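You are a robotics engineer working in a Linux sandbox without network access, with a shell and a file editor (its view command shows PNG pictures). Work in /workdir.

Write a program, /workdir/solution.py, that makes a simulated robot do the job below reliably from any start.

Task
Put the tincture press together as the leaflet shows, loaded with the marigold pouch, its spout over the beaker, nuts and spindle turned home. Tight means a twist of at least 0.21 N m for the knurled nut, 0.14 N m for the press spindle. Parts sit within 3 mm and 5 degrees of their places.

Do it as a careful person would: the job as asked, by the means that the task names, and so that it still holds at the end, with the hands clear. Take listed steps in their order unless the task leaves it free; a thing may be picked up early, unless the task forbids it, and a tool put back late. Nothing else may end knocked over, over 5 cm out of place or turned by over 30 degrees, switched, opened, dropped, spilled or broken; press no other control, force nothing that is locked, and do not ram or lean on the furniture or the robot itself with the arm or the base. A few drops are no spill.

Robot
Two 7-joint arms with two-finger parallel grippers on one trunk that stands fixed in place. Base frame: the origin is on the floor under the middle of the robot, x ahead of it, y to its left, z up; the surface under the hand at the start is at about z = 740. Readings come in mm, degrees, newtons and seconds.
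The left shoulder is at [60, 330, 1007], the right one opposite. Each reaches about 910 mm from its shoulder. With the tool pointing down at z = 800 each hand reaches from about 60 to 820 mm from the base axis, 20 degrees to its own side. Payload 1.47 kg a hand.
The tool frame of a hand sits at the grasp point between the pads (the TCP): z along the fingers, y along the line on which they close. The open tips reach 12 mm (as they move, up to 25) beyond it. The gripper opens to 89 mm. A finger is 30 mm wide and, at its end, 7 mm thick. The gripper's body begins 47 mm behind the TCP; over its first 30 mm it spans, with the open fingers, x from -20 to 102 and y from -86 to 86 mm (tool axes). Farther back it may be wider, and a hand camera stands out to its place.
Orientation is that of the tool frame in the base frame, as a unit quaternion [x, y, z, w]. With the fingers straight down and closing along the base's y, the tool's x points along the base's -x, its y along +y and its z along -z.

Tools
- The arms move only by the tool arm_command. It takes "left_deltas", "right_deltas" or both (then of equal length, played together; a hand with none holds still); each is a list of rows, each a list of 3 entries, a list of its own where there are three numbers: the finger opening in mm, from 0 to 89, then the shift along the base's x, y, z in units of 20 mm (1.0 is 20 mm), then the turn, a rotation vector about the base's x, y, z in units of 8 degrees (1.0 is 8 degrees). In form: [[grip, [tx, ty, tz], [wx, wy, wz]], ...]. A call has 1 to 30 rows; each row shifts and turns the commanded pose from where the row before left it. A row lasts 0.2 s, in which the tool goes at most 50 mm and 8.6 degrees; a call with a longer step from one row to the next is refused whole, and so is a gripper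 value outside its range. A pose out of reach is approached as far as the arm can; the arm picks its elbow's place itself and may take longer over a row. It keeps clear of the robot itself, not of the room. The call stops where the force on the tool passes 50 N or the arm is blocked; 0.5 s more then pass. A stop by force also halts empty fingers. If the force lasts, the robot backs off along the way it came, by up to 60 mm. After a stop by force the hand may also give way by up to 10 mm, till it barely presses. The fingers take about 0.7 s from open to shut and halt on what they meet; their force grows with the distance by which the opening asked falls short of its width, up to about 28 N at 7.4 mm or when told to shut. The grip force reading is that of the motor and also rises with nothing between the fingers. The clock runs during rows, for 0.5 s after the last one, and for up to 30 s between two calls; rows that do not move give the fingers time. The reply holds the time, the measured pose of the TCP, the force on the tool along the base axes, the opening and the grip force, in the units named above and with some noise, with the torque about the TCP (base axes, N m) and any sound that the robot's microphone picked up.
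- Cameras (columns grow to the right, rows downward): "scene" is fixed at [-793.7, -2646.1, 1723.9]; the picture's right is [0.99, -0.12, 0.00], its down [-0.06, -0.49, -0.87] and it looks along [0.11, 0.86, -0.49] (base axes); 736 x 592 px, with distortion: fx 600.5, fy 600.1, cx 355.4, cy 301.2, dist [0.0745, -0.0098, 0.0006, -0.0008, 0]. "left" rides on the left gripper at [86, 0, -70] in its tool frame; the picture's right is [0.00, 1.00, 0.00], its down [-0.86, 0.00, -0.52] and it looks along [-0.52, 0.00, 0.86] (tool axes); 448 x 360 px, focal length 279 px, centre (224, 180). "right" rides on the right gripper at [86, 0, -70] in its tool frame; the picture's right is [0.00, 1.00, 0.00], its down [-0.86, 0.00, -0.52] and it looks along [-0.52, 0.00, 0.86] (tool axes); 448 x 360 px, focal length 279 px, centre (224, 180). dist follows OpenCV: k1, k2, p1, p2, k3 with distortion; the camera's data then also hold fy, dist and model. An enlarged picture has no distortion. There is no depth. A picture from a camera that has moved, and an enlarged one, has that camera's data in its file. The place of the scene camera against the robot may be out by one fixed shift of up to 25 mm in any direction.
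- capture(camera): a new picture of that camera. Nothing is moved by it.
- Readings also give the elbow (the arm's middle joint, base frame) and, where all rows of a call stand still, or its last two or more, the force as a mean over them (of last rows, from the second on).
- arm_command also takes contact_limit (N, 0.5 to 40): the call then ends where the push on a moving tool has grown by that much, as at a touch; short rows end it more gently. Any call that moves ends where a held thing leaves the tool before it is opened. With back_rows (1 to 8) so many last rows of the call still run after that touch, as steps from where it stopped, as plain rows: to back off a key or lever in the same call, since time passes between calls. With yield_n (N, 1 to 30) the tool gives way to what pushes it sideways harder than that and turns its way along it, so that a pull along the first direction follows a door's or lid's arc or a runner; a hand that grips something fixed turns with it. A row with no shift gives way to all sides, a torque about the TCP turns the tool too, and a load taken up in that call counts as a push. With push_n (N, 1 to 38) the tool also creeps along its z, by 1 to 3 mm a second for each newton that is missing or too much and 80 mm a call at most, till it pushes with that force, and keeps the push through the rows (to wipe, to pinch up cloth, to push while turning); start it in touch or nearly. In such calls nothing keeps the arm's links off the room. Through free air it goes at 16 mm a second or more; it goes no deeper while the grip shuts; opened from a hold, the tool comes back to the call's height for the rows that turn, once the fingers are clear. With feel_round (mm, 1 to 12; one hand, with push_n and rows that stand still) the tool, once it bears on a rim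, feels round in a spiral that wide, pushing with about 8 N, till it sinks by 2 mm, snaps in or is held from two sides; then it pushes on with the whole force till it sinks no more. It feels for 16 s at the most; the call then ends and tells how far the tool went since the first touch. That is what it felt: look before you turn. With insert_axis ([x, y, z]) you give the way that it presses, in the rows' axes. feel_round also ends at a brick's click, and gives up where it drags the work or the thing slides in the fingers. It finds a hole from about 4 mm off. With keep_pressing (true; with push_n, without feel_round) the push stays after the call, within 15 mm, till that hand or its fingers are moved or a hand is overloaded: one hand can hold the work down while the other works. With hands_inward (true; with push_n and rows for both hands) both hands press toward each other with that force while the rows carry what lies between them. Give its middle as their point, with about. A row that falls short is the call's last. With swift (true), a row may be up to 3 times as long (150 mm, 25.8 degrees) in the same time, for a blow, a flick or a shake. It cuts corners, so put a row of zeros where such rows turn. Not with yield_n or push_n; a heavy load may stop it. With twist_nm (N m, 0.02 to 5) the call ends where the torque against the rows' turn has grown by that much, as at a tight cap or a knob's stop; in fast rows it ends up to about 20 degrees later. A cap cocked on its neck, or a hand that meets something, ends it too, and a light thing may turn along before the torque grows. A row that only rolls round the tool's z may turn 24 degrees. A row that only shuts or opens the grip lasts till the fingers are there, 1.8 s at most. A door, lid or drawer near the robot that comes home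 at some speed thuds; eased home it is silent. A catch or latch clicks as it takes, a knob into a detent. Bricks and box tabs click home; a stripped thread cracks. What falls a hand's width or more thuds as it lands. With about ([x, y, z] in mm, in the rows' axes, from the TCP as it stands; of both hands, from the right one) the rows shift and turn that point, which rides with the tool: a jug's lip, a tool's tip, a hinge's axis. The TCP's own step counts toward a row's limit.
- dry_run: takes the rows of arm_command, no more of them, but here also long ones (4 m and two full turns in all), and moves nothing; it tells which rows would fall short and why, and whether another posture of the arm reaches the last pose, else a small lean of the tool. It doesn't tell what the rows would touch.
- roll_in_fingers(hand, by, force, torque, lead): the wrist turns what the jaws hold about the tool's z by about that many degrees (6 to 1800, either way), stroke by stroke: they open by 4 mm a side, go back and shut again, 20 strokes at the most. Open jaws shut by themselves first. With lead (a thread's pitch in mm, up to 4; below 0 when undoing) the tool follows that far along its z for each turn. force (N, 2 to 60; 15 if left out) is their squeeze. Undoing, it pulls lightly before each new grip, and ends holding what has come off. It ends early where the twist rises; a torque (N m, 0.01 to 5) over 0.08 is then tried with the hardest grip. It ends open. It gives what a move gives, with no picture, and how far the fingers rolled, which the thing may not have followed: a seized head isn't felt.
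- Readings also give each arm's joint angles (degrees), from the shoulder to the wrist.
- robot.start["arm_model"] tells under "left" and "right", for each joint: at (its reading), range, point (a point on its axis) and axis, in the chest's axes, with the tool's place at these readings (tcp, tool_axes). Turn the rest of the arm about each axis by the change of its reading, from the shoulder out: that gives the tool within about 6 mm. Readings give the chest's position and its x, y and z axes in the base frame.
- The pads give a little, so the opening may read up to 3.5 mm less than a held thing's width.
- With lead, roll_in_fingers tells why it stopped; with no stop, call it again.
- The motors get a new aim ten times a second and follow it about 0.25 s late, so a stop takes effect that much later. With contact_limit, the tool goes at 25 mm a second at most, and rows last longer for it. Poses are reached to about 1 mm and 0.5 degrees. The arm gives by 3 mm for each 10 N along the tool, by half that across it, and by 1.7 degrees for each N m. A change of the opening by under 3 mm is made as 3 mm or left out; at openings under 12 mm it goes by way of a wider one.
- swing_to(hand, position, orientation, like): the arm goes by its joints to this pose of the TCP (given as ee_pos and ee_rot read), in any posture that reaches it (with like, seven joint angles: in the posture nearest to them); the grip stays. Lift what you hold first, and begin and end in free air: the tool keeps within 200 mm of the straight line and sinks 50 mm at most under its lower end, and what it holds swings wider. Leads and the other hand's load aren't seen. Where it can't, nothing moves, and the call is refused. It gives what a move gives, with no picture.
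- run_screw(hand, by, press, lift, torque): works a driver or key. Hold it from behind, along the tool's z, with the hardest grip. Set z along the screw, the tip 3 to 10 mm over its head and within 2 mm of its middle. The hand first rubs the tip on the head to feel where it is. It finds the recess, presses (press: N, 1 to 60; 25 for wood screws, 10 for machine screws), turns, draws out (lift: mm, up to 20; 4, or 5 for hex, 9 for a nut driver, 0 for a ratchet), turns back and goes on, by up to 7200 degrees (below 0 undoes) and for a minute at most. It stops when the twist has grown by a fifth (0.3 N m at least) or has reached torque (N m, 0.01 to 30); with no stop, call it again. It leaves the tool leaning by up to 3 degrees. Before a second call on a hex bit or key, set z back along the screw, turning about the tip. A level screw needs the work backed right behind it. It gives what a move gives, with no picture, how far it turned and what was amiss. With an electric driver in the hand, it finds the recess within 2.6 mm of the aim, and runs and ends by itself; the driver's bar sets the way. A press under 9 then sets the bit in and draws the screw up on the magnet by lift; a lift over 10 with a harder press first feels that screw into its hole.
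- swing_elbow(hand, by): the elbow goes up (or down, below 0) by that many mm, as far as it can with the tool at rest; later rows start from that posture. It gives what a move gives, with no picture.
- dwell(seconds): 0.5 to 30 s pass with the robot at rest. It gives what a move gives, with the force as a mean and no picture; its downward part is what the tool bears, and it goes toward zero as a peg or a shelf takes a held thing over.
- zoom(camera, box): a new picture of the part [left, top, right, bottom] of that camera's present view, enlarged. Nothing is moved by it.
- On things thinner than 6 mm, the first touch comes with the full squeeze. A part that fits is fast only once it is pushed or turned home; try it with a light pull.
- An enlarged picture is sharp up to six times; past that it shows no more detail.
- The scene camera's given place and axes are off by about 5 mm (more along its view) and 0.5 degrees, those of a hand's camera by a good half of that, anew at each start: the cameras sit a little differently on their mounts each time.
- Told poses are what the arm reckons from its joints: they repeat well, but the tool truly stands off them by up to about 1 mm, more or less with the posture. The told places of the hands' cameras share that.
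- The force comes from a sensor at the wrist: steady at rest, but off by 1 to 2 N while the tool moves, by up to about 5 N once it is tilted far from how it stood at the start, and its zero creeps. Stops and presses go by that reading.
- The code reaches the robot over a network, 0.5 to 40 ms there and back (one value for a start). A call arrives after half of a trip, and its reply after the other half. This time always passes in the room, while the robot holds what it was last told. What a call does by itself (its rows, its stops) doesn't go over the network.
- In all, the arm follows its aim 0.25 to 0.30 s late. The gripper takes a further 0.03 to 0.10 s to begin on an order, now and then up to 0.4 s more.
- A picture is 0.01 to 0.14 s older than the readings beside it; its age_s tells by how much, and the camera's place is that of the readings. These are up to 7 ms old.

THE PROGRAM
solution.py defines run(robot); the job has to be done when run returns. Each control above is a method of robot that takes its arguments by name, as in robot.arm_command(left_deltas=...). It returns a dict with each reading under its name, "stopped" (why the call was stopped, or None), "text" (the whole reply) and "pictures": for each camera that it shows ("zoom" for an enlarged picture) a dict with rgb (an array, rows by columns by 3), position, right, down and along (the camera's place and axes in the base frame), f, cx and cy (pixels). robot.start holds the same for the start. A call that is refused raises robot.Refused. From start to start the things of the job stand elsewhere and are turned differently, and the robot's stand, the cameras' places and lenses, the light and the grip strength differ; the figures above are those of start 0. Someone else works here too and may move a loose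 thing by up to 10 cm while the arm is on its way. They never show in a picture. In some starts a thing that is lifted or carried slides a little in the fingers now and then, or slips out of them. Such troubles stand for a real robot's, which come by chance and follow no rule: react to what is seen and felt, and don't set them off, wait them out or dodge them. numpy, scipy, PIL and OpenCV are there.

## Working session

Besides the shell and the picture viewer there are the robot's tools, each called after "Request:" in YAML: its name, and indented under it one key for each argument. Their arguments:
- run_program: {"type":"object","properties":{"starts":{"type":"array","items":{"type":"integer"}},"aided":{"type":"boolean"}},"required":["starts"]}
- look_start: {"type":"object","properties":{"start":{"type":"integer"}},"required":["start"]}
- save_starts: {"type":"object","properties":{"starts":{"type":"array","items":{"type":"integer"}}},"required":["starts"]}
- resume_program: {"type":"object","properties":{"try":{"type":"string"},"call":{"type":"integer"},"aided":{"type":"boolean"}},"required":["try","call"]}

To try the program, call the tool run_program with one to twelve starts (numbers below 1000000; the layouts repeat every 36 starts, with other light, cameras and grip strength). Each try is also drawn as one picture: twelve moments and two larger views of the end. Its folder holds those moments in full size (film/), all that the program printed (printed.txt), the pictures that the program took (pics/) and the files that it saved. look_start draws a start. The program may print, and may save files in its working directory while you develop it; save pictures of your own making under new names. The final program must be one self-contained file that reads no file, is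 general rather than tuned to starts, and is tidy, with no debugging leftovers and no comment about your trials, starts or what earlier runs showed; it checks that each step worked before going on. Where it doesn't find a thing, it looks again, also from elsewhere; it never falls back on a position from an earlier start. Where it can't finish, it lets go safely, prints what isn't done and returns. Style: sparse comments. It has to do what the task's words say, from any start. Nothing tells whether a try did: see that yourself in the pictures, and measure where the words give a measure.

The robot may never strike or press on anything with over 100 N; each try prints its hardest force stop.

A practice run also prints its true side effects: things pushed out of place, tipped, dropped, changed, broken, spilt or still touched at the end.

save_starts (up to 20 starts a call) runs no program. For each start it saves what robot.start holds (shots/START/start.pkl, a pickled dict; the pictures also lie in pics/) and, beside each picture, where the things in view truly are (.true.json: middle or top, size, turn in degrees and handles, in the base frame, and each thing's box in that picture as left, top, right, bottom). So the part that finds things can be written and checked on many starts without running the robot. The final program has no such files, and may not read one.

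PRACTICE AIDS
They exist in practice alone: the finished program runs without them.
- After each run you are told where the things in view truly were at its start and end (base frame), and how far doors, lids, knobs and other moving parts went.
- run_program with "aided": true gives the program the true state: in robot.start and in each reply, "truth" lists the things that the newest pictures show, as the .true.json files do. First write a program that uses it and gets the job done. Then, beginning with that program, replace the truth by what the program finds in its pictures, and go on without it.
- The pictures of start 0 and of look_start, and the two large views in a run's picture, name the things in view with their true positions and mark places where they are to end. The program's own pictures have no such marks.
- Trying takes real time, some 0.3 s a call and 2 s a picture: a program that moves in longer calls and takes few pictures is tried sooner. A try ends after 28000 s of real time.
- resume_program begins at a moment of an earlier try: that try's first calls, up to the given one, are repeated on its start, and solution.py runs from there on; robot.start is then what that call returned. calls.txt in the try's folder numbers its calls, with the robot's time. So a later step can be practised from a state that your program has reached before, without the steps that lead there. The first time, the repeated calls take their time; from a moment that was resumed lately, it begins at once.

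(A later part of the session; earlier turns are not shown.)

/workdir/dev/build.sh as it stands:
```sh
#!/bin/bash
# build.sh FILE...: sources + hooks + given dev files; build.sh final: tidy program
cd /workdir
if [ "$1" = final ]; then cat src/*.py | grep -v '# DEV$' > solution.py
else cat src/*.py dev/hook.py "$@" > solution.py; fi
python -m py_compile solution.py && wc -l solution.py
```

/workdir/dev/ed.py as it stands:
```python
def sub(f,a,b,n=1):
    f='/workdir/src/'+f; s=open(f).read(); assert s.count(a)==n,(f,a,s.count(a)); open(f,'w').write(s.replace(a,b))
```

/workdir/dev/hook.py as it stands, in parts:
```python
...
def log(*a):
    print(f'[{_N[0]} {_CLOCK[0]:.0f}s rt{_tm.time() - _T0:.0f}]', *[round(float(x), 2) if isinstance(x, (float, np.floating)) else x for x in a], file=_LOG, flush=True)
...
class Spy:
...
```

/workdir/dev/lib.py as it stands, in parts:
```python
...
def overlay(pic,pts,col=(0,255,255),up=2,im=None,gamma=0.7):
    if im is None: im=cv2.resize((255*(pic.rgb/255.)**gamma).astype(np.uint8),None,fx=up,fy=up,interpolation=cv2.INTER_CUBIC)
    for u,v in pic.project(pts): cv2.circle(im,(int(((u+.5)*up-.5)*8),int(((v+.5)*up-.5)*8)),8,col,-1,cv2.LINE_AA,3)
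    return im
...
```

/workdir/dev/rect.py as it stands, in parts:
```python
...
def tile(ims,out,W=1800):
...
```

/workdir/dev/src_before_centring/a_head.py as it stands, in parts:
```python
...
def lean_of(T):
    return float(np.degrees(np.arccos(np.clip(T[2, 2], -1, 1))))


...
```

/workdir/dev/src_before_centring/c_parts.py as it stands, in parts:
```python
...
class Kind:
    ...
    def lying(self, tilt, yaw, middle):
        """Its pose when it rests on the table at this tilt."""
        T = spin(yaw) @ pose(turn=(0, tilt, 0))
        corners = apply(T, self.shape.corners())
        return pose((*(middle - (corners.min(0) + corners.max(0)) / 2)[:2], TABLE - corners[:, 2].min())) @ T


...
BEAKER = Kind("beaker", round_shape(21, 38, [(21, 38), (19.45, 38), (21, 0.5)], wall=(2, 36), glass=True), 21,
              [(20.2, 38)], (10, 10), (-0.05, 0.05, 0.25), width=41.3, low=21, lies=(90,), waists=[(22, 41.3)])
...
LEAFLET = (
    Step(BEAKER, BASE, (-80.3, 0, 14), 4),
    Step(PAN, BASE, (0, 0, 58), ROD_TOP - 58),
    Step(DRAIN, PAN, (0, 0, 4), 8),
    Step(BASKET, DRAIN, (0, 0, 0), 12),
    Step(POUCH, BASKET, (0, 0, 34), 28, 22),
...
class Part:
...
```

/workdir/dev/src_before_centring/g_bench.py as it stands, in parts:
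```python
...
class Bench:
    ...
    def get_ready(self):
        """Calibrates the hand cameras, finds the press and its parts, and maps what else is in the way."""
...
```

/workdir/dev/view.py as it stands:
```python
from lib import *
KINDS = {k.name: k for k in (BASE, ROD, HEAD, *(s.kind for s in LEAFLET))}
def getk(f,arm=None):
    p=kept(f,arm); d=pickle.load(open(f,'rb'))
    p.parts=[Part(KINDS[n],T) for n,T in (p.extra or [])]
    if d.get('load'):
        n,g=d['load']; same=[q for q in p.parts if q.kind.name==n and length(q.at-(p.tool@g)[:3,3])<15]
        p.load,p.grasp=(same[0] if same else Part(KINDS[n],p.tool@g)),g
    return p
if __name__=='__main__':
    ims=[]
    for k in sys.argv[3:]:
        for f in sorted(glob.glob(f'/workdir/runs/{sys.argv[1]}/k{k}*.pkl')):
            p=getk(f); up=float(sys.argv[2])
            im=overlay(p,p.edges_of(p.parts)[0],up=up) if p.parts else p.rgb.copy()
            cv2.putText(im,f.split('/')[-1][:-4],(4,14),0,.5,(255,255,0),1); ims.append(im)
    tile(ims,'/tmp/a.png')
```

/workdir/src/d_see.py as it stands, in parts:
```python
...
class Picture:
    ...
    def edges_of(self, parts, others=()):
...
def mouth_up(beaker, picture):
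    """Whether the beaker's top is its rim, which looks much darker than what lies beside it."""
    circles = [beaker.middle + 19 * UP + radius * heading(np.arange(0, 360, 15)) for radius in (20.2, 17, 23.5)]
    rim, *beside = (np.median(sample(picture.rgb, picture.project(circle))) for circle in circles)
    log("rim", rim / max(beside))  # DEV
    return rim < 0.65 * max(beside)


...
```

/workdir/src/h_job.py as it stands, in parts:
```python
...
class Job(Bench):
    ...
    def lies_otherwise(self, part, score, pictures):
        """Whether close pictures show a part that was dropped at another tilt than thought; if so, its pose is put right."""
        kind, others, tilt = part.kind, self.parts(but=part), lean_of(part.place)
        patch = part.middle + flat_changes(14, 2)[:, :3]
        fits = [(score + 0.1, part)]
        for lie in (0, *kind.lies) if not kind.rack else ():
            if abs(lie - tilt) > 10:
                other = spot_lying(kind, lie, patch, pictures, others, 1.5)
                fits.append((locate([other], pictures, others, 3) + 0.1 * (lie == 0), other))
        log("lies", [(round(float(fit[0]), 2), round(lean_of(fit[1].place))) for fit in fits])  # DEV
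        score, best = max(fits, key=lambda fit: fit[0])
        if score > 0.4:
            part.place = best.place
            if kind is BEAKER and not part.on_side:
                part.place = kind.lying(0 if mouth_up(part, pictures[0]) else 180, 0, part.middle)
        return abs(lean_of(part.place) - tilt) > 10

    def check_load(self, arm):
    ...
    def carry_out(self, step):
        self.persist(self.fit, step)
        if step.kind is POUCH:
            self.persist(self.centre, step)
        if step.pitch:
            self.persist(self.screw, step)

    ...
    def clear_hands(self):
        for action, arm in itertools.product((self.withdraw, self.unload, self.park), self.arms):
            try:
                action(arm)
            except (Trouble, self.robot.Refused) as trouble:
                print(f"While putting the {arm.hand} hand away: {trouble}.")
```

```bash
cd /workdir && ls runs | tail -30; ls runs/045_start38 | head -50; head -60 runs/045_start38/log.txt | cut -c1-220
```

```text
043_start24
043_start25
043_start26
043_start27
043_start28
044_start156
044_start20
044_start21
044_start23
044_start25
044_start26
045_start29
045_start30
045_start31
045_start32
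045_start34
045_start35
045_start36
045_start38
045_start40
046_start42
046_start43
046_start44
046_start46
046_start47
046_start48
047_start42
047_start43
047_start46
047_start47
calls.txt
film
film.png
k001_103_survey.pkl
k002_103_survey.pkl
k003_103_survey.pkl
k004_103_survey.pkl
k005_103_survey.pkl
k006_103_survey.pkl
k007_103_survey.pkl
k008_103_survey.pkl
k009_107_hover.pkl
k010_112_low.pkl
k011_115_load.pkl
k012_128_hover.pkl
k013_133_low.pkl
k014_136_load.pkl
k015_150_hover.pkl
k016_155_low.pkl
k017_158_load.pkl
k018_169_hover.pkl
k019_174_low.pkl
k020_177_load.pkl
k021_187_hover.pkl
k022_192_low.pkl
k023_195_load.pkl
k024_208_hover.pkl
k025_213_low.pkl
k026_216_load.pkl
k027_228_hover.pkl
k028_233_low.pkl
k029_236_load.pkl
k030_247_hover.pkl
k031_252_low.pkl
k032_255_load.pkl
k033_265_hover.pkl
k034_270_low.pkl
k035_273_load.pkl
k036_286_hover.pkl
k037_291_low.pkl
k038_294_load.pkl
k039_306_hover.pkl
k040_311_low.pkl
k041_314_load.pkl
k042_325_hover.pkl
k043_330_low.pkl
k044_333_load.pkl
k045_343_hover.pkl
k046_348_low.pkl
k047_351_load.pkl
[80 46s rt53] spotted press base 0.68 [706.74 -29.63 740.  ] -0.35 0.0
[90 56s rt62] calibrated right 0.91 [ 0.72 -1.24  0.58  0.38 -0.13 -0.06] [708.13 -29.99 740.66] 0.07
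[103 73s rt75] calibrated left 0.88 [ 3.63  1.08  2.68  0.07 -0.06 -0.22] [708.41 -29.46 740.49] 0.07
[103 73s rt89] spotted crossbar 0.84 [ 835.33 -251.65  740.  ] 17.67 0.0
[103 73s rt89] spotted press basket 0.84 [522.43  42.25 740.  ] 0.0 0.0
[103 73s rt89] spotted drain plate 0.81 [843.1  -85.91 740.  ] 0.0 0.0
[103 73s rt89] spotted knurled nut 0.79 [ 759.51 -400.97  740.  ] 0.0 0.0
[103 73s rt89] spotted pressing plate 0.78 [779.21 201.67 740.  ] 0.0 0.0
[103 73s rt89] spotted juice pan 0.77 [576.77 280.86 740.  ] 75.93 0.0
[103 73s rt89] spotted knurled nut 0.76 [ 472.8  -230.61  740.  ] 0.0 0.0
[103 73s rt89] spotted handwheel 0.75 [ 630.65 -268.49  740.  ] 15.0 0.0
[103 73s rt89] spotted press spindle 0.74 [ 737.69 -330.08  744.  ] 0.0 0.0
[103 73s rt89] spotted spacer tube 0.71 [ 737.76 -259.94  748.  ] 0.0 0.0
[103 73s rt89] spotted spacer tube 0.69 [ 737.74 -204.8   748.  ] 0.0 0.0
[103 73s rt89] spotted marigold pouch 0.68 [768.75 346.64 740.  ] 0.0 0.0
[103 73s rt89] spotted beaker 0.65 [501.87 -92.58 740.  ] 0.0 0.0
[103 73s rt89] SURVEY missing [] odd {}
[107 87s rt99] hover marigold pouch 0.65 [-0.32  0.68  0.  ] ERR [-0.6  1.3  0. ] yaw -152.0 tilt 0/0.0 true [769. 346. 740.]
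[107 87s rt99] crests -152.0 [  inf   inf 12.52  2.98  9.95   inf] ERR [-0.6  1.3  0. ] yaw -152.0 tilt 0/0.0 true [769. 346. 740.]
[112 94s rt104] low 0.64 [ 0.01 -0.96  0.  ] ERR [-0.6  0.4  0. ] yaw -152.0 tilt 0/0.0 true [769. 346. 740.]
[113 95s rt105] grip 47.5 27.2 [ 0.63  0.06 -0.15] grasp [0.53 0.   0.16] y -0.25
[115 98s rt109] load marigold pouch 0.66 0.65 0.36 [-0.07 -0.05 -0.04  0.02  0.06 -0.  ] ERR [ 0.1 -0.  -0.1] yaw -152.0 tilt 0/0.2 true [768. 347. 785.]
[124 106s rt117] DROP A [-0.98 -0.21] [-0.6  -0.77] tilt 0 10 47.5 [(47.5, 0.2), (47.5, 0.1), (47.5, 0.8), (55.4, 1.0)]
[128 109s rt120] hover marigold pouch 0.64 [ 0.56 -0.15  0.  ] ERR [ 0.2 -0.3  0. ] yaw -152.0 tilt 0/0.0 true [768. 346. 740.]
[128 109s rt120] crests -39.0 [24.88   inf   inf   inf 10.69  4.98] ERR [ 0.2 -0.3  0. ] yaw -152.0 tilt 0/0.0 true [768. 346. 740.]
[133 116s rt126] low 0.62 [0.14 0.34 0.  ] ERR [0.3 0.1 0. ] yaw -152.0 tilt 0/0.0 true [768. 346. 740.]
[134 118s rt128] grip 46.4 27.9 [0.18 0.02 0.05] grasp [0.18 0.   0.52] y -0.24
[136 121s rt131] load marigold pouch 0.64 0.64 0.48 [-0.09  0.12 -0.02  0.05 -0.03  0.  ] ERR [-0.1  0.3 -0.5] yaw -152.0 tilt 0/0.1 true [768. 345. 785.]
[144 127s rt138] DROP B [-0.89 -0.45] [-0.87 -0.65] tilt 0 10 46.4 [(46.4, 0.7), (49.3, 0.6), (55.1, 0.6)]
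[150 136s rt146] hover marigold pouch 0.61 [ 0.5  -0.44  0.  ] ERR [ 0.7 -0.2  0. ] yaw -151.0 tilt 0/0.0 true [767. 346. 740.]
[150 136s rt146] crests -150.0 [  inf   inf 15.74  3.46  6.47   inf] ERR [ 0.7 -0.2  0. ] yaw -151.0 tilt 0/0.0 true [767. 346. 740.]
[155 143s rt151] low 0.64 [-0.55  0.02  0.  ] ERR [ 0.1 -0.2  0. ] yaw -151.0 tilt 0/0.0 true [767. 346. 740.]
[156 145s rt153] grip 47.2 27.5 [0.48 0.21 0.98] grasp [-0.33  0.    0.67] y -0.04
[158 147s rt156] load marigold pouch 0.64 0.63 0.53 [-0.11 -0.16 -0.04 -0.01  0.03 -0.  ] ERR [-0.2 -0.3  0.2] yaw -151.0 tilt 0/0.2 true [767. 346. 784.]
[165 153s rt161] DROP C [-0.98 -0.17] [-0.84 -0.29] tilt 0 15 47.2 [(46.1, 0.8), (56.2, 0.9)]
[169 156s rt164] hover marigold pouch 0.61 [ 0.28 -0.07  0.  ] ERR [ 0.2 -0.2  0. ] yaw -151.0 tilt 0/0.0 true [768. 346. 740.]
[169 156s rt164] crests -152.0 [  inf   inf  5.76  4.02 18.44   inf] ERR [ 0.2 -0.2  0. ] yaw -151.0 tilt 0/0.0 true [768. 346. 740.]
[174 163s rt169] low 0.63 [-0.1  -0.27  0.  ] ERR [ 0.1 -0.5  0. ] yaw -151.0 tilt 0/0.0 true [768. 346. 740.]
[175 165s rt170] grip 47.5 27.6 [0.48 0.21 0.22] grasp [-0.45  0.    0.12] y 0.15
[177 168s rt174] load marigold pouch 0.66 0.66 0.37 [-0.07 -0.04 -0.04  0.04  0.02 -0.  ] ERR [-0.6 -0.4 -0.2] yaw -151.0 tilt 0/0.0 true [768. 346. 785.]
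[183 172s rt178] DROP D [-0.77 -1.18] [-0.91 -0.6 ] tilt 0 10 47.5 [(55.1, 0.9)]
[187 176s rt182] hover marigold pouch 0.63 [ 0.99 -0.27  0.  ] ERR [0.7 0.3 0. ] yaw -151.0 tilt 0/0.0 true [768. 346. 740.]
[187 176s rt182] crests -151.0 [  inf   inf  4.69  5.22 21.83   inf] ERR [0.7 0.3 0. ] yaw -151.0 tilt 0/0.0 true [768. 346. 740.]
[192 183s rt186] low 0.64 [-0.23 -0.33  0.  ] ERR [ 0.4 -0.1  0. ] yaw -151.0 tilt 0/0.0 true [768. 346. 740.]
[193 184s rt188] grip 47.5 22.7 [0.21 0.13 0.44] grasp [ 0.1   0.   -0.48] y 0.25
[195 187s rt191] load marigold pouch 0.64 0.64 0.45 [-0.02  0.01  0.05 -0.04 -0.06 -0.  ] ERR [-0.4  0.2 -0. ] yaw -151.0 tilt 0/0.1 true [769. 346. 786.]
[204 195s rt199] DROP A [ 0.1  -1.41] [ 0.16 -0.58] tilt 0 10 47.5 [(47.5, 0.3), (47.5, 0.3), (47.9, 0.6), (56.2, 0.4)]
[208 199s rt203] hover marigold pouch 0.66 [-0.33  0.04  0.  ] ERR [-0.5  0.5  0. ] yaw -151.0 tilt 0/0.0 true [769. 346. 740.]
[208 199s rt204] crests -148.0 [  inf   inf 11.02  2.79 10.81   inf] ERR [-0.5  0.5  0. ] yaw -151.0 tilt 0/0.0 true [769. 346. 740.]
[213 206s rt209] low 0.62 [0.57 0.09 0.  ] ERR [0.  0.6 0. ] yaw -151.0 tilt 0/0.0 true [769. 346. 740.]
[214 207s rt210] grip 47.5 27.5 [0.33 0.29 0.61] grasp [0.05 0.   0.35] y 0.19
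[216 210s rt215] load marigold pouch 0.65 0.65 0.46 [ 0.03 -0.09 -0.   -0.02 -0.03 -0.  ] ERR [-0.6  0.3 -0.1] yaw -151.0 tilt 0/0.1 true [769. 346. 785.]
[224 216s rt220] DROP B [-0.85 -1.13] [-0.74 -0.18] tilt 0 10 47.5 [(46.4, 0.7), (49.3, 0.8), (55.1, 0.8)]
[228 220s rt223] hover marigold pouch 0.65 [0.42 0.04 0.  ] ERR [0.3 0.5 0. ] yaw -151.0 tilt 0/0.0 true [768. 346. 740.]
[228 220s rt223] crests -38.0 [28.34   inf   inf   inf  8.67  6.37] ERR [0.3 0.5 0. ] yaw -151.0 tilt 0/0.0 true [768. 346. 740.]
[233 228s rt229] low 0.63 [ 0.07 -0.07  0.  ] ERR [0.4 0.4 0. ] yaw -151.0 tilt 0/0.0 true [768. 346. 740.]
[234 229s rt230] grip 46.4 27.0 [0.69 0.33 0.17] grasp [0.21 0.   0.24] y -0.14
[236 232s rt233] load marigold pouch 0.63 0.64 0.46 [-0.    0.03 -0.    0.03 -0.06  0.  ] ERR [0.4 0.5 0.6] yaw -151.0 tilt 0/0.2 true [768. 345. 784.]
[243 237s rt240] DROP C [-0.9  -0.44] [-0.36 -0.68] tilt 0 10 46.4 [(46.4, 0.9), (55.1, 1.0)]
[247 242s rt244] hover marigold pouch 0.63 [0.24 0.06 0.  ] ERR [0.7 0.  0. ] yaw -150.0 tilt 0/0.0 true [767. 346. 740.]
```

```bash
cd /workdir && grep -n -E "TROUBLE|beaker|SURVEY|lies" runs/045_start38/log.txt | cut -c1-230; ls runs/045_start38/state* ; cat dev/e9.py; tail -3 runs/045_start38/calls.txt | cut -c1-200
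```

```text
16:[103 73s rt89] spotted beaker 0.65 [501.87 -92.58 740.  ] 0.0 0.0
17:[103 73s rt89] SURVEY missing [] odd {}
107:[391 399s rt399] TROUBLE Lost('the marigold pouch slipped from the fingers')
109:[451 426s rt436] SURVEY missing [] odd {}
113:[463 447s rt448] TROUBLE Lost('the marigold pouch is not where it was')
115:[525 480s rt479] SURVEY missing [] odd {}
116:[525 480s rt479] PLAN beaker direct 8.52 right 41.3 [110.  10.   0.] [ 0.07 10.    0.  ] [501.85 -92.96 740.  ] [628.11 -29.57 754.49] 0.0 0.0
119:[539 500s rt493] hover beaker 0.77 [ 0.31 -0.    0.  ] ERR [0.2 0.  0. ] yaw 104.0 tilt 0/0.0 true [502. -93. 740.]
122:[545 509s rt502] load beaker 0.72 0.72 0.72 [-0.24  0.02 -0.01 -0.14  0.12 -0.  ] ERR [0.2 0.1 1. ] yaw 104.0 tilt 0/0.2 true [502. -93. 785.]
125:[547 510s rt504] TROUBLE Lost('the beaker slipped from the fingers') [array([ 340.3,  410. , 1130.5]), array([515.7, -85.9, 897.2])] [([576.0, -84.0, 759.0], 180)]
126:[610 544s rt548] spotted beaker 0.59 [579.41 -84.59 740.  ] 0.0 0.0
127:[610 544s rt548] SURVEY missing [] odd {'small beaker': ([580.0, -84.0, 759.0], 180, 123.0)}
128:[610 544s rt548] PLAN beaker direct 8.55 right 41.3 [40.  5.  0.] [0.06 5.   0.  ] [579.41 -84.59 740.  ] [628.43 -30.06 754.49] 0.0 0.0
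131:[624 562s rt563] hover beaker 0.65 [0.67 0.76 0.  ] LYING err [0.1 0.2 0. ] tilt 180/0.0 yaw 123.0/0 centre [580.0, -84.0, 759.0]
132:[624 562s rt564] lies [(0.75, 0), (0.27, 90)]
135:[630 571s rt573] load beaker 0.64 0.63 0.63 [-0.22 -0.01 -0.06  0.07 -0.45  0.  ] LYING err [ 0.5  0.2 -0.4] tilt 180/0.4 yaw 123.0/-122 centre [580.0, -84.0, 804.0]
137:[634 574s rt579] load beaker 0.66 0.66 0.66 [-0.12 -0.02 -0.08 -0.06  0.01 -0.  ] LYING err [ 0.1 -0.7 -1. ] tilt 180/0.0 yaw 83.0/-176 centre [578.0, -30.0, 991.0]
138:[639 585s rt595] load beaker 0.64 0.64 0.64 [-0.04  0.04 -0.06  0.01 -0.17  0.  ] LYING err [ 0.1 -0.1 -1.3] tilt 180/0.2 yaw 83.0/-177 centre [628.0, -30.0, 803.0]
141:[645 594s rt605] LEFT beaker 0.67 [ 1.38 -0.59  0.    0.    0.   -0.  ] LYING err [ 0.4 -0.6  0. ] tilt 180/0.0 yaw 83.0/0 centre [629.0, -30.0, 773.0]
148:[659 613s rt623] TROUBLE Lost('the juice pan slipped from the fingers') [array([603.6, 264.4, 855.8]), array([ 339.9, -410.5, 1129.3])] [([575.0, 259.0, 750.0], 0)]
150:[719 639s rt664] SURVEY missing [] odd {'small beaker': ([629.0, -30.0, 773.0], 180, 83.0)}
153:[726 651s rt675] lies [(0.94, 0)]
162:[763 694s rt717] lies [(0.9, 0)]
import traceback
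LIMIT = 2400
def tip(job, kind, rng, over):
    part = min((p for p in job.loose if p.kind is kind and upright(p.place)), key=lambda p: p.at[0])
    prisms = job.prisms(but=part)
    if kind.rack:
        st = Station(job.arms, kind, grips_of(kind)[0], [part.place], prisms); carry = best_carry(st, st); arm = carry.arm
        while not job.take(part, carry): carry = carry._replace(source=part.place)
        T = raised(arm.aim, rng.uniform(10, 90)); arm.move([T])
        T = pose(rng.uniform(0, 25) * heading(rng.uniform(0, 360))) @ turned(T, rng.uniform(0, 6) * heading(rng.uniform(0, 360)), T[:3, 3]); arm.move([T])
    else:
        prisms = np.vstack([prisms, block(0, 1200, -800, 800, TABLE + 2)])
        g = waist_grip(part, *kind.waists[0]); keepit = [k for k, h in enumerate(g.holds) if tool_angles(part.place @ h)[1] > 45]
        g = Grip(g.width, g.holds[keepit], -np.array([tool_angles(part.place @ g.holds[k])[1] for k in keepit]))
        st = Station(job.arms, kind, g, [part.place], prisms, rise=150); carry = best_carry(st, st); arm = carry.arm
        if np.isinf(carry.cost): raise Trouble('cannot tip')
        while not job.take(part, carry): carry = carry._replace(source=part.place @ spin(wrap(yaw_of(carry.source) - yaw_of(part.place))))
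        spot = job.free_places(part, 0, (480, 0.7 * part.at[1], TABLE), 12)[rng.integers(3)][:3, 3]
        yaw = bearing(spot - arm.shoulder) + rng.uniform(-40, 40); tilt = tool_angles(arm.aim)[1] - over
        T = tool_pose(spot, yaw, tilt); b = gripper_balls(arm.gap)
        low = min((apply(T, b[:, :3])[:, 2] - b[:, 3]).min() - 4, apply(T @ arm.grasp, kind.shape.corners())[:, 2].min() - 1)
        T = raised(T, TABLE - low); job.go(arm, raised(T, 50)); arm.probe(-50, 3)
    arm.load = None; arm.grip(arm.width + 14); arm.play([arm.aim] * 8)
    arm.move([raised(arm.aim, 40)])
def run(robot):
    job = Job(Spy(robot))
    try:
        job.get_ready()
        seed = int(round(job.press[0].at[0] / 25) * 7 + round(job.press[0].at[1] / 25) + 100 * VARIANT); rng = np.random.default_rng(seed)
        rest = [(NUT, 90), (DRAIN, 120), (BEAKER, 90), (NUT, 125), (PLATE, 115), (BASKET, 90), (POUCH, 90), (WHEEL, 120), (POUCH, 130), (PLATE, 140)]
        k = seed % 10
        for kind, over in PICK(rest, k):
            try:
                log('=== TIP', kind.name, over)
                tip(job, kind, rng, over)
                job.dropped.add(kind); job.survey(job.overviews()); save_state(job, 'tipped')
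                for n in range(5):
                    try:
                        step = next(s for s in LEAFLET if s.kind is kind)
                        lying = [p for p in job.loose if p.kind is kind and not upright(p.place)]
                        log('STATE', [(off(p)) for p in job.loose if p.kind is kind])
                        if lying: part = lying[0]; cost, carry = job.righting(part); log('RIGHTING', cost, carry.arm.hand, tool_angles(carry.source @ carry.hold), tool_angles(carry.target @ carry.hold), lean_of(carry.target), carry.target[:3, 3])
                        else:
                            if kind.rack or kind in job.missing(): break
                            part = [p for p in job.loose if p.kind is kind][-1]
                            st = Station(job.arms, kind, grips_of(kind)[0], [part.place], job.prisms(but=part)); carry = best_carry(st, st); cost = carry.cost
                        if np.isinf(cost): break
                        if not job.take(part, carry): continue
                        job.set_down(carry.arm, carry.target if lying else carry.arm.source)
                        if not lying: break
                        job.survey(job.overviews())
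                    except (Trouble, robot.Refused) as e:
                        log('TROUBLE', repr(e), truth_of(kind))
                        for arm in job.arms: job.withdraw(arm)
                        job.survey(job.overviews())
            except (Trouble, robot.Refused) as e:
                log('TROUBLE0', repr(e), truth_of(kind))
                for arm in job.arms: job.withdraw(arm)
                job.survey(job.overviews())
        for arm in job.arms: job.park(arm)
    except Exception:
        log('FAIL', traceback.format_exc())
    import resource; log('done', resource.getrusage(0).ru_maxrss // 1024, 'MB', _tm.process_time(), 's cpu')
VARIANT = 0
PICK = lambda rest, k: [(TUBE, 0), rest[k], (SPINDLE, 0), rest[(k + 3) % 10]]
901 880.7 s arm_command
902 880.7 s dry_run
903 884.8 s arm_commandls: cannot access 'runs/045_start38/state*': No such file or directory
```

```bash
cd /workdir && cat > dev/e13.py <<'EOF'
import traceback
LIMIT = 1500
def run(robot):
    job = Job(Spy(robot))
    try:
        job.get_ready()
        job.dropped.add(BEAKER)
        for step in LEAFLET[:1]: job.carry_out(step)
    except Exception:
        log('FAIL', traceback.format_exc())
    job.clear_hands()
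EOF
dev/build.sh dev/e13.py
```

```text
1969 solution.py
```

Request:
resume_program:
  try: "045_start38"
  call: 547
  aided: true

```text
start 38: the program ran to its end; ended at 747 s after 204 calls; force stops 0; side effects: none; picture: runs/048_start38/film.png
truly, at the start (base frame, mm): small beaker middle [502.0, -93.0, 759.0], turned 104.0 degrees; juice pan middle [574.0, 269.0, 750.0], turned -14.0 degrees; drain plate middle [843.0, -86.0, 746.0], turned -37.0 degrees; press basket middle [522.0, 42.0, 771.0], turned -83.0 degrees; marigold pouch middle [769.0, 346.0, 761.0], turned -152.0 degrees; pressing plate middle [779.0, 201.0, 752.0], turned -157.0 degrees; spacer tube middle [738.0, -205.0, 804.0], turned -90.0 degrees; spacer tube middle [738.0, -260.0, 804.0], turned -90.0 degrees; crossbar middle [836.0, -251.0, 752.0], turned 108.0 degrees; handwheel middle [631.0, -268.0, 750.0], turned 105.0 degrees; knurled nut middle [760.0, -401.0, 748.0], turned 165.0 degrees; knurled nut middle [473.0, -231.0, 748.0], turned -130.0 degrees; press spindle middle [738.0, -330.0, 802.0], turned -90.0 degrees
truly, at the end (base frame, mm): small beaker middle [580.0, -84.0, 759.0], turned 123.0 degrees; juice pan middle [574.0, 269.0, 750.0], turned -14.0 degrees; drain plate middle [843.0, -86.0, 746.0], turned -37.0 degrees; press basket middle [522.0, 42.0, 771.0], turned -83.0 degrees; marigold pouch middle [739.0, 284.0, 761.0], turned -152.0 degrees; pressing plate middle [779.0, 201.0, 752.0], turned -157.0 degrees; spacer tube middle [738.0, -205.0, 804.0], turned -90.0 degrees; spacer tube middle [738.0, -260.0, 804.0], turned -90.0 degrees; crossbar middle [836.0, -251.0, 752.0], turned 108.0 degrees; handwheel middle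 [631.0, -268.0, 750.0], turned 105.0 degrees; knurled nut middle [760.0, -401.0, 748.0], turned 165.0 degrees; knurled nut middle [473.0, -231.0, 748.0], turned -130.0 degrees; press spindle middle [738.0, -330.0, 802.0], turned -90.0 degrees
```

```bash
cd /workdir && grep -v spotted runs/048_start38/log.txt | cut -c1-260 | tail -50
```

```text
[190 725s rt496] TROUBLE Trouble('the left arm was stopped on its way') [array([573.6, -87.5, 828.9]), array([ 339.9, -410.1, 1130. ])] [([580.0, -84.0, 759.0], 180)]
[192 726s rt497] PLAN beaker RELAY 577.8 left 41.3 [30. 60.  0.] [-140.  -45.   -0.] [579.99 -83.99 778.  ] [500.   -60.   768.34] 180.0 75.0
[198 737s rt504] hover beaker 0.44 [-0.38 -0.39  0.  ] LYING err [-0.4 -0.4  0. ] tilt 180/180.0 yaw 123.0/0 centre [580.0, -84.0, 759.0]
[198 737s rt504] lies [(0.54, 180), (0.66, 0), (0.19, 90)]
[198 737s rt504] rim 0.86
[199 739s rt506] REACH ['left hand out of reach, approached as far as the arm can: row 4 (row 4: the arm is stretched; short by 2.0 mm and 6.0 degrees)']
[199 739s rt506] LATE [-14.62  -3.76  16.02] [-112.2, -88.5, 116.4, 24.3, 7.3, 96.6, 104.8] clock: 738.9
left_ee_pos: [574.6, -87.9, 828.4]
left_ee_rot: [0.761, 0.417, 0.437, -0.238]
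left_contact_force: [0.1, 0.5, 0.4]
left_wrist_torque: [-0.07, 0.05, -0.02]
left_finger_gap: 57.6
left_grasp_force: 0.1
left_joint angles: [-112.2, -88.5, 116.4, 24.3, 7.3, 96.6, 104.8]
left_elbow: [214.1, 76.0, 992.1]
left hand out of reach, approached as far as the arm can: row 4 (row 4: the arm is stretched; short by 2.0 mm and 6.0 degrees)
right_ee_pos: [340.2, -410.0, 1129.9]
right_ee_rot: [0.985, 0.0, 0.174, -0.002]
right_contact_force: [0.1, -0.2, -0.5]
right_wrist_torque: [0.07, -0.01, 0.0]
right_finger_gap: 56.9
right_grasp_force: 0.0
right_joint angles: [-24.5, -51.1, 1.5, 136.2, 9.4, 76.7, -24.1]
right_elbow: [-117.1, -247.8, 1232.0]
left joints allow a turn about the tool's z of: [290.0, -70.0]
chest position: [-0.0, 0.1, 1006.9]
chest axes: [[1.0, 0.0, 0.0001], [0.0, 1.0, 0.0], [-0.0001, 0.0, 1.0]]
[200 741s rt507] MISS [-14.42  -3.56  16.52] [  -0.22   -0.28 -122.45]
[200 741s rt507] TROUBLE Trouble('the left arm was stopped on its way') [array([574.8, -87.7, 828.9]), array([ 340. , -410.2, 1129.9])] [([580.0, -84.0, 759.0], 180)]
[200 741s rt507] FAIL Traceback (most recent call last):
  File "solution.py", line 1966, in run
    for step in LEAFLET[:1]: job.carry_out(step)
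                             ~~~~~~~~~~~~~^^^^^^
  File "solution.py", line 1859, in carry_out
    self.persist(self.fit, step)
    ~~~~~~~~~~~~^^^^^^^^^^^^^^^^
  File "solution.py", line 1856, in persist
    raise trouble
  File "solution.py", line 1852, in persist
    return action(step)
  File "solution.py", line 1719, in fit
    if not self.take(part, carry):
           ~~~~~~~~~^^^^^^^^^^^^^
  File "solution.py", line 1539, in take
    arm.move([raised(part.place @ hold, 45)])
    ~~~~~~~~^^^^^^^^^^^^^^^^^^^^^^^^^^^^^^^^^
  File "solution.py", line 926, in move
    raise Trouble(f"the {self.hand} arm was stopped on its way")
<run_path>.Trouble: the left arm was stopped on its way
```

```bash
cd /workdir/dev && cat > /tmp/ed2.py <<'EOF'
from ed import sub
sub('h_job.py', '''        if score > 0.4:
            part.place = best.place
            if kind is BEAKER and not part.on_side:
                part.place = kind.lying(0 if mouth_up(part, pictures[0]) else 180, 0, part.middle)
        return abs(lean_of(part.place) - tilt) > 10
''', '''        if kind is BEAKER and not best.on_side:
            best = Part(kind, kind.lying(0 if mouth_up(best, pictures[0]) else 180, 0, best.middle))
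        if score < 0.4 or abs(lean_of(best.place) - tilt) < 10:
            return False
        part.place = best.place
        return True
''')
EOF
PYTHONPATH=. python /tmp/ed2.py && cd .. && dev/build.sh dev/e13.py; grep -E "PLAN|rim|lies" runs/048_start38/log.txt | cut -c1-200 | head
```

```text
1970 solution.py
[105 582s rt405] PLAN beaker direct 8.55 right 41.3 [40.  5.  0.] [0.15 5.   0.  ] [579.63 -83.88 740.  ] [627.83 -29.93 754.99] 0.0 0.0
[121 611s rt422] lies [(0.72, 0), (0.25, 90)]
[121 611s rt422] rim 0.86
[121 611s rt422] PLAN beaker RELAY 577.82 left 41.3 [30. 60.  0.] [-140.  -45.   -0.] [580.56 -83.38 778.  ] [500.   -60.   768.34] 180.0 75.0
[127 622s rt429] lies [(0.55, 180), (0.66, 0), (0.23, 90)]
[127 622s rt429] rim 0.81
[131 628s rt433] PLAN beaker RELAY 577.79 left 41.3 [30. 60.  0.] [-140.  -45.   -0.] [579.92 -83.96 778.  ] [500.   -60.   768.34] 180.0 75.0
[138 642s rt442] lies [(0.54, 180), (0.66, 0), (0.22, 90)]
[138 642s rt442] rim 0.83
[142 648s rt446] PLAN beaker RELAY 577.8 left 41.3 [30. 60.  0.] [-140.  -45.   -0.] [579.97 -84.06 778.  ] [500.   -60.   768.34] 180.0 75.0
```

Request:
resume_program:
  try: "045_start38"
  call: 547
  aided: true

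```text
start 38: the program crashed; ended at 2154 s after 1960 calls; force stops 0; side effects: press beaker is still touched; picture: runs/049_start38/film.png
truly, at the start (base frame, mm): small beaker middle [502.0, -93.0, 759.0], turned 104.0 degrees; juice pan middle [574.0, 269.0, 750.0], turned -14.0 degrees; drain plate middle [843.0, -86.0, 746.0], turned -37.0 degrees; press basket middle [522.0, 42.0, 771.0], turned -83.0 degrees; marigold pouch middle [769.0, 346.0, 761.0], turned -152.0 degrees; pressing plate middle [779.0, 201.0, 752.0], turned -157.0 degrees; spacer tube middle [738.0, -205.0, 804.0], turned -90.0 degrees; spacer tube middle [738.0, -260.0, 804.0], turned -90.0 degrees; crossbar middle [836.0, -251.0, 752.0], turned 108.0 degrees; handwheel middle [631.0, -268.0, 750.0], turned 105.0 degrees; knurled nut middle [760.0, -401.0, 748.0], turned 165.0 degrees; knurled nut middle [473.0, -231.0, 748.0], turned -130.0 degrees; press spindle middle [738.0, -330.0, 802.0], turned -90.0 degrees
truly, at the end (base frame, mm): small beaker middle [628.0, -30.0, 989.0], turned -166.0 degrees; juice pan middle [574.0, 269.0, 750.0], turned -14.0 degrees; drain plate middle [843.0, -86.0, 746.0], turned -37.0 degrees; press basket middle [522.0, 42.0, 771.0], turned -83.0 degrees; marigold pouch middle [739.0, 284.0, 761.0], turned -152.0 degrees; pressing plate middle [779.0, 201.0, 752.0], turned -157.0 degrees; spacer tube middle [738.0, -205.0, 804.0], turned -90.0 degrees; spacer tube middle [738.0, -260.0, 804.0], turned -90.0 degrees; crossbar middle [836.0, -251.0, 752.0], turned 108.0 degrees; handwheel middle [631.0, -268.0, 750.0], turned 105.0 degrees; knurled nut middle [760.0, -401.0, 748.0], turned 165.0 degrees; knurled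 nut middle [473.0, -231.0, 748.0], turned -130.0 degrees; press spindle middle [738.0, -330.0, 802.0], turned -90.0 degrees; press base middle [676.0, -30.0, 846.0], turned -90.0 degrees; leaflet middle [1003.0, 10.0, 873.0], turned -91.0 degrees
Traceback (most recent call last):
  File "solution.py", line 1970, in run
    job.clear_hands()
    ~~~~~~~~~~~~~~~^^
  File "solution.py", line 1876, in clear_hands
    action(arm)
    ~~~~~~^^^^^
  File "solution.py", line 1832, in withdraw
    arm.grip(max(arm.opening, arm.gap + 8 * (arm.opening < arm.gap - 1)))
    ~~~~~~~~^^^^^^^^^^^^^^^^^^^^^^^^^^^^^^^^^^^^^^^^^^^^^^^^^^^^^^^^^^^^^
  File "solution.py", line 951, in grip
    self.play([self.aim])
    ~~~~~~~~~^^^^^^^^^^^^
  File "solution.py", line 895, in play
    self.read(self.robot.arm_command(**{self.hand + "_deltas": rows[first:first + 30]}, **options))
              ~~~~~~~~~~~~~~~~~~~~~~^^^^^^^^^^^^^^^^^^^^^^^^^^^^^^^^^^^^^^^^^^^^^^^^^^^^^^^^^^^^^^
  File "solution.py", line 1908, in call
    if _tm.time() - _T0 > LIMIT: raise RuntimeError('dev time limit')
                                 ^^^^^^^^^^^^^^^^^^^^^^^^^^^^^^^^^^^^
RuntimeError: dev time limit
```

```bash
cd /workdir && grep -E "PLAN|rim|lies|TROUBLE|SURVEY|hover|LEFT|FAIL|spotted beaker" runs/049_start38/log.txt | cut -c1-230 | head -120
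```

```text
[105 581s rt67] spotted beaker 0.59 [580.05 -84.68 740.  ] 0.0 0.0
[105 581s rt67] SURVEY missing [] odd {'small beaker': ([580.0, -84.0, 759.0], 180, 123.0)}
[105 581s rt68] PLAN beaker direct 8.57 right 41.3 [40.  5.  0.] [0.14 5.   0.  ] [580.05 -84.68 740.  ] [628.11 -29.85 754.96] 0.0 0.0
[121 610s rt84] hover beaker 0.63 [0.58 1.19 0.  ] LYING err [0.6 0.5 0. ] tilt 180/0.0 yaw 123.0/0 centre [580.0, -84.0, 759.0]
[121 610s rt85] lies [(0.73, 0), (0.22, 90)]
[121 610s rt85] rim 0.87
[121 610s rt85] PLAN beaker RELAY 577.79 left 41.3 [30. 60.  0.] [-140.  -45.   -0.] [580.62 -83.49 778.  ] [500.   -60.   768.34] 180.0 75.0
[127 621s rt91] hover beaker 0.48 [-1.16 -0.7   0.  ] LYING err [-0.5 -0.2  0. ] tilt 180/180.0 yaw 123.0/0 centre [580.0, -84.0, 759.0]
[127 621s rt92] lies [(0.58, 180), (0.76, 0), (0.28, 90)]
[127 621s rt92] rim 0.78
[200 678s rt149] spotted beaker 0.45 [534.63 -32.74 761.  ] -137.9 90.0
[200 678s rt149] SURVEY missing [] odd {'small beaker': ([523.0, -44.0, 761.0], 90, -51.0)}
[200 678s rt149] PLAN beaker RELAY 525.11 left 41.3 [-137.9  -30.    -0. ] [20. 60. -0.] [534.63 -32.74 761.  ] [ 540.   -100.    748.45] 90.0 0.0
[206 689s rt156] hover beaker 0.58 [4.1  2.37 0.  ] LYING err [1.4 1.1 0. ] tilt 90/90.0 yaw -51.0/-139 centre [523.0, -44.0, 761.0]
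[206 689s rt156] lies [(0.68, 90), (0.33, 0)]
[278 738s rt207] spotted beaker 0.61 [ 536.84 -101.67  740.  ] 0.0 0.0
[278 738s rt207] SURVEY missing [] odd {'small beaker': ([540.0, -100.0, 762.0], 179, 107.0)}
[278 738s rt207] PLAN beaker direct 8.58 right 41.3 [50.  5.  0.] [0.1 5.  0. ] [ 536.84 -101.67  740.  ] [628.72 -30.03 754.96] 0.0 0.0
[294 759s rt221] hover beaker 0.67 [0.74 0.53 0.  ] LYING err [-2.4 -1.1 -3. ] tilt 179/0.0 yaw 107.0/0 centre [540.0, -100.0, 762.0]
[294 759s rt221] lies [(0.77, 0), (0.31, 90)]
[294 759s rt221] rim 0.88
[294 759s rt222] PLAN beaker RELAY 577.17 left 41.3 [20. 60.  0.] [-140.  -45.   -0.] [ 537.58 -101.14  778.  ] [500.   -60.   768.34] 180.0 75.0
[300 769s rt228] hover beaker 0.5 [-0.31  0.17  0.  ] LYING err [-2.7 -1.  -3. ] tilt 179/180.0 yaw 107.0/0 centre [540.0, -100.0, 762.0]
[300 769s rt229] lies [(0.6, 180), (0.71, 0), (0.24, 90)]
[300 769s rt229] rim 0.84
[372 821s rt293] SURVEY missing ['beaker'] odd {'small beaker': ([524.0, -44.0, 761.0], 90, -51.0)}
[432 849s rt327] spotted beaker 0.45 [535.06 -32.54 761.  ] -137.6 90.0
[432 849s rt327] SURVEY missing [] odd {'small beaker': ([524.0, -44.0, 761.0], 90, -51.0)}
[432 849s rt328] PLAN beaker RELAY 525.09 left 41.3 [-137.6  -30.     0. ] [20. 60.  0.] [535.06 -32.54 761.  ] [ 540.   -100.    748.45] 90.0 0.0
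[438 861s rt336] hover beaker 0.61 [4.78 1.08 0.  ] LYING err [1.1 0.5 0. ] tilt 90/90.0 yaw -51.0/-141 centre [524.0, -44.0, 761.0]
[438 861s rt336] lies [(0.71, 90), (0.31, 0)]
[512 915s rt407] spotted beaker 0.65 [ 540.7  -101.39  740.  ] 0.0 0.0
[512 915s rt407] SURVEY missing [] odd {'small beaker': ([540.0, -100.0, 762.0], 180, 97.0)}
[512 915s rt407] TROUBLE Trouble('the beaker could not be taken') [array([ 340. ,  409.6, 1129.8]), array([ 390.4, -344.8, 1129.4])] [([540.0, -100.0, 762.0], 180)]
[514 920s rt410] PLAN beaker direct 8.53 right 41.3 [50.  5.  0.] [0.07 5.   0.  ] [ 540.7  -101.39  740.  ] [627.96 -30.21 754.96] 0.0 0.0
[530 938s rt423] hover beaker 0.66 [0.05 0.73 0.  ] LYING err [ 0.7 -0.7 -3. ] tilt 180/0.0 yaw 97.0/0 centre [540.0, -100.0, 762.0]
[530 938s rt424] lies [(0.76, 0), (0.31, 90)]
[530 938s rt424] rim 0.82
[530 938s rt424] PLAN beaker RELAY 577.13 left 41.3 [20. 60.  0.] [-140.  -45.   -0.] [ 540.74 -100.66  778.  ] [500.   -60.   768.34] 180.0 75.0
[536 948s rt431] hover beaker 0.5 [-0.81 -0.56  0.  ] LYING err [-0.1 -1.2 -3. ] tilt 180/180.0 yaw 97.0/0 centre [540.0, -100.0, 762.0]
[536 948s rt432] lies [(0.6, 180), (0.72, 0), (0.2, 90)]
[536 948s rt432] rim 0.81
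[609 1004s rt498] spotted beaker 0.45 [534.87 -32.37 761.  ] -139.18 90.0
[609 1004s rt498] SURVEY missing [] odd {'small beaker': ([522.0, -43.0, 761.0], 90, -50.0)}
[609 1004s rt498] PLAN beaker RELAY 525.25 left 41.3 [-139.18  -30.     -0.  ] [20. 60. -0.] [534.87 -32.37 761.  ] [ 540.   -100.    748.45] 90.0 0.0
[615 1015s rt506] hover beaker 0.56 [2.11 2.18 0.  ] LYING err [0.6 0.4 0. ] tilt 90/90.0 yaw -50.0/-139 centre [522.0, -43.0, 761.0]
[615 1015s rt506] lies [(0.66, 90), (0.34, 0)]
[688 1066s rt567] spotted beaker 0.63 [ 541.08 -102.2   740.  ] 0.0 0.0
[688 1066s rt567] SURVEY missing [] odd {'small beaker': ([541.0, -102.0, 759.0], 180, 96.0)}
[688 1066s rt568] PLAN beaker direct 8.53 right 41.3 [50.  5.  0.] [0.11 5.   0.  ] [ 541.08 -102.2   740.  ] [628.02 -30.29 754.96] 0.0 0.0
[702 1084s rt581] hover beaker 0.66 [-0.07  0.57  0.  ] LYING err [0.  0.4 0. ] tilt 180/0.0 yaw 96.0/0 centre [541.0, -102.0, 759.0]
[702 1084s rt582] lies [(0.76, 0), (0.31, 90)]
[702 1084s rt582] rim 0.85
[702 1084s rt582] PLAN beaker RELAY 577.14 left 41.3 [20. 60.  0.] [-140.  -45.   -0.] [ 541.01 -101.62  778.  ] [500.   -60.   768.34] 180.0 75.0
[708 1095s rt590] hover beaker 0.5 [-0.36 -0.18  0.  ] LYING err [-0.4  0.2  0. ] tilt 180/180.0 yaw 96.0/0 centre [541.0, -102.0, 759.0]
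[708 1095s rt591] lies [(0.6, 180), (0.72, 0), (0.2, 90)]
[708 1095s rt591] rim 0.77
[781 1151s rt649] SURVEY missing ['beaker'] odd {'small beaker': ([521.0, -43.0, 761.0], 90, -49.0)}
[842 1182s rt677] SURVEY missing ['beaker'] odd {'small beaker': ([521.0, -43.0, 761.0], 90, -49.0)}
[903 1214s rt705] spotted beaker 0.51 [535.23 -31.04 761.  ] -138.63 90.0
[903 1214s rt705] SURVEY missing [] odd {'small beaker': ([521.0, -43.0, 761.0], 90, -49.0)}
[903 1214s rt706] PLAN beaker RELAY 525.28 left 41.3 [-138.63  -30.      0.  ] [20. 60.  0.] [535.23 -31.04 761.  ] [ 540.   -100.    748.45] 90.0 0.0
[909 1225s rt712] hover beaker 0.57 [0.38 0.65 0.  ] LYING err [0.3 0.1 0. ] tilt 90/90.0 yaw -49.0/-139 centre [521.0, -43.0, 761.0]
[909 1225s rt712] lies [(0.67, 90), (0.34, 0)]
[981 1274s rt765] spotted beaker 0.64 [ 539.53 -101.92  740.  ] 0.0 0.0
[981 1274s rt765] SURVEY missing [] odd {'small beaker': ([539.0, -101.0, 759.0], 180, 94.0)}
[981 1274s rt765] TROUBLE Trouble('the beaker could not be taken') [array([ 339.9,  410. , 1130.1]), array([ 359.9, -389.8, 1130.3])] [([539.0, -101.0, 759.0], 180)]
[983 1278s rt766] PLAN beaker direct 8.54 right 41.3 [50.  5.  0.] [0.08 5.   0.  ] [ 539.53 -101.92  740.  ] [628.22 -30.17 754.96] 0.0 0.0
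[997 1294s rt776] hover beaker 0.67 [0.28 0.98 0.  ] LYING err [0.8 0.1 0. ] tilt 180/0.0 yaw 94.0/0 centre [539.0, -101.0, 759.0]
[997 1294s rt776] lies [(0.77, 0), (0.32, 90)]
[997 1294s rt776] rim 0.82
[997 1294s rt776] PLAN beaker RELAY 577.15 left 41.3 [20. 60.  0.] [-140.  -45.   -0.] [ 539.81 -100.94  778.  ] [500.   -60.   768.34] 180.0 75.0
[1003 1305s rt783] hover beaker 0.5 [-0.54 -0.34  0.  ] LYING err [ 0.3 -0.3  0. ] tilt 180/180.0 yaw 94.0/0 centre [539.0, -101.0, 759.0]
[1003 1305s rt784] lies [(0.6, 180), (0.72, 0), (0.21, 90)]
[1003 1305s rt784] rim 0.8
[1076 1362s rt837] spotted beaker 0.56 [535.25 -32.58 761.  ] -144.22 90.0
[1076 1362s rt837] SURVEY missing [] odd {'small beaker': ([520.0, -42.0, 761.0], 90, -49.0)}
[1076 1362s rt838] PLAN beaker RELAY 525.72 left 41.3 [-144.22  -30.     -0.  ] [20. 60.  0.] [535.25 -32.58 761.  ] [ 540.   -100.    748.45] 90.0 0.0
[1083 1377s rt845] hover beaker 0.58 [0.26 3.54 0.  ] LYING err [0.8 0.9 0. ] tilt 90/90.0 yaw -49.0/-141 centre [520.0, -42.0, 761.0]
[1083 1377s rt845] lies [(0.68, 90), (0.37, 0)]
[1155 1426s rt893] spotted beaker 0.65 [ 541.   -101.35  740.  ] 0.0 0.0
[1155 1426s rt893] SURVEY missing [] odd {'small beaker': ([540.0, -100.0, 759.0], 180, 97.0)}
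[1155 1426s rt893] PLAN beaker direct 8.54 right 41.3 [50.  5.  0.] [0.11 5.   0.  ] [ 541.   -101.35  740.  ] [628.   -29.82 754.96] 0.0 0.0
[1172 1452s rt907] hover beaker 0.63 [0.09 1.13 0.  ] LYING err [ 1.1 -0.2  0. ] tilt 180/0.0 yaw 97.0/0 centre [540.0, -100.0, 759.0]
[1172 1452s rt908] lies [(0.73, 0), (0.29, 90)]
[1172 1452s rt908] rim 0.84
[1172 1452s rt908] PLAN beaker RELAY 577.13 left 41.3 [20. 60.  0.] [-140.  -45.   -0.] [ 541.09 -100.22  778.  ] [500.   -60.   768.34] 180.0 75.0
[1178 1462s rt914] hover beaker 0.5 [-0.89 -0.52  0.  ] LYING err [ 0.2 -0.7  0. ] tilt 180/180.0 yaw 97.0/0 centre [540.0, -100.0, 759.0]
[1178 1462s rt915] lies [(0.6, 180), (0.72, 0), (0.21, 90)]
[1178 1462s rt915] rim 0.78
[1251 1518s rt970] spotted beaker 0.43 [534.09 -31.28 761.  ] -139.03 90.0
[1251 1518s rt970] SURVEY missing [] odd {'small beaker': ([521.0, -42.0, 761.0], 90, -49.0)}
[1251 1518s rt971] PLAN beaker RELAY 525.26 left 41.3 [-139.03  -30.      0.  ] [20. 60.  0.] [534.09 -31.28 761.  ] [ 540.   -100.    748.45] 90.0 0.0
[1257 1530s rt977] hover beaker 0.62 [1.61 2.65 0.  ] LYING err [0.3 0.9 0. ] tilt 90/90.0 yaw -49.0/-139 centre [521.0, -42.0, 761.0]
[1257 1530s rt977] lies [(0.72, 90), (0.37, 0)]
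[1330 1581s rt1030] spotted beaker 0.64 [ 540.09 -101.16  740.  ] 0.0 0.0
[1330 1581s rt1030] SURVEY missing [] odd {'small beaker': ([540.0, -101.0, 759.0], 180, 98.0)}
[1330 1581s rt1030] TROUBLE Trouble('the beaker could not be taken') [array([ 340.2,  409.8, 1129.7]), array([ 360. , -390.2, 1129.4])] [([540.0, -101.0, 759.0], 180)]
[1332 1585s rt1032] PLAN beaker direct 8.56 right 41.3 [50.  5.  0.] [0.06 5.   0.  ] [ 540.09 -101.16  740.  ] [628.45 -30.19 754.96] 0.0 0.0
[1346 1601s rt1042] hover beaker 0.67 [0.66 0.44 0.  ] LYING err [0.8 0.3 0. ] tilt 180/0.0 yaw 98.0/0 centre [540.0, -101.0, 759.0]
[1346 1601s rt1043] lies [(0.77, 0), (0.32, 90)]
[1346 1601s rt1043] rim 0.84
[1346 1601s rt1043] PLAN beaker RELAY 577.13 left 41.3 [20. 60.  0.] [-140.  -45.   -0.] [ 540.75 -100.71  778.  ] [500.   -60.   768.34] 180.0 75.0
[1352 1612s rt1050] hover beaker 0.49 [-0.37 -0.63  0.  ] LYING err [ 0.4 -0.3  0. ] tilt 180/180.0 yaw 98.0/0 centre [540.0, -101.0, 759.0]
[1352 1612s rt1050] lies [(0.59, 180), (0.74, 0), (0.21, 90)]
[1352 1612s rt1050] rim 0.77
[1425 1668s rt1104] spotted beaker 0.49 [534.79 -31.81 761.  ] -138.95 90.0
[1425 1668s rt1104] SURVEY missing [] odd {'small beaker': ([521.0, -43.0, 761.0], 90, -49.0)}
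[1425 1668s rt1105] PLAN beaker RELAY 525.24 left 41.3 [-138.95  -30.     -0.  ] [20. 60.  0.] [534.79 -31.81 761.  ] [ 540.   -100.    748.45] 90.0 0.0
[1432 1682s rt1112] hover beaker 0.6 [1.8  1.67 0.  ] LYING err [1.3 0.4 0. ] tilt 90/90.0 yaw -49.0/-139 centre [521.0, -43.0, 761.0]
[1432 1682s rt1112] lies [(0.7, 90), (0.36, 0)]
[1504 1731s rt1165] spotted beaker 0.66 [ 539.94 -100.69  740.  ] 0.0 0.0
[1504 1731s rt1165] SURVEY missing [] odd {'small beaker': ([540.0, -100.0, 759.0], 180, 96.0)}
[1504 1731s rt1165] PLAN beaker direct 8.54 right 41.3 [50.  5.  0.] [0.05 5.   0.  ] [ 539.94 -100.69  740.  ] [628.25 -30.   754.96] 0.0 0.0
[1521 1756s rt1179] hover beaker 0.63 [0.27 0.49 0.  ] LYING err [ 0.2 -0.2  0. ] tilt 180/0.0 yaw 96.0/0 centre [540.0, -100.0, 759.0]
[1521 1756s rt1180] lies [(0.73, 0), (0.3, 90)]
[1521 1756s rt1180] rim 0.84
[1521 1756s rt1180] PLAN beaker RELAY 576.96 left 41.3 [20. 60.  0.] [-10. -45.   0.] [ 540.21 -100.2   778.  ] [500.   180.   768.34] 180.0 75.0
[1527 1766s rt1186] hover beaker 0.5 [-0.6  -0.45  0.  ] LYING err [-0.4 -0.6  0. ] tilt 180/180.0 yaw 96.0/0 centre [540.0, -100.0, 759.0]
[1527 1766s rt1187] lies [(0.6, 180), (0.73, 0), (0.21, 90)]
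```

```bash
cd /workdir/dev && ls ../runs/049_start38/ | grep -E "_(206|438|615|909|121|127)_" ; python - <<'EOF'
from view import *
ims=[]
for n in (206,438,615):
    f=glob.glob(f'/workdir/runs/049_start38/k*_{n}_hover.pkl')[0]
    p=getk(f)
    ims.append(p.rgb.copy()); ims.append(overlay(p,p.edges_of(p.parts)[0],up=1))
tile(ims,'/tmp/a.png')
EOF
grep -l "TIP beaker" ../runs/*/log.txt; for f in $(grep -l "TIP beaker" ../runs/*/log.txt); do echo $f; awk '/=== TIP/{on=($0~/beaker/)} on' $f | grep -E "STATE|RIGHTING|hover|TROUBLE" | cut -c1-200; done
```

```text
k012_121_hover.pkl
k013_127_hover.pkl
k025_206_hover.pkl
k061_438_hover.pkl
k089_615_hover.pkl
k133_909_hover.pkl
../runs/042_start17/log.txt
../runs/042_start17/log.txt
[1055 821s rt869] hover beaker 0.8 [0.34 0.   0.  ] ERR [1.  1.1 0. ] yaw 154.0 tilt 0/0.0 true [ 411. -202.  740.]
[1246 939s rt981] STATE []
```

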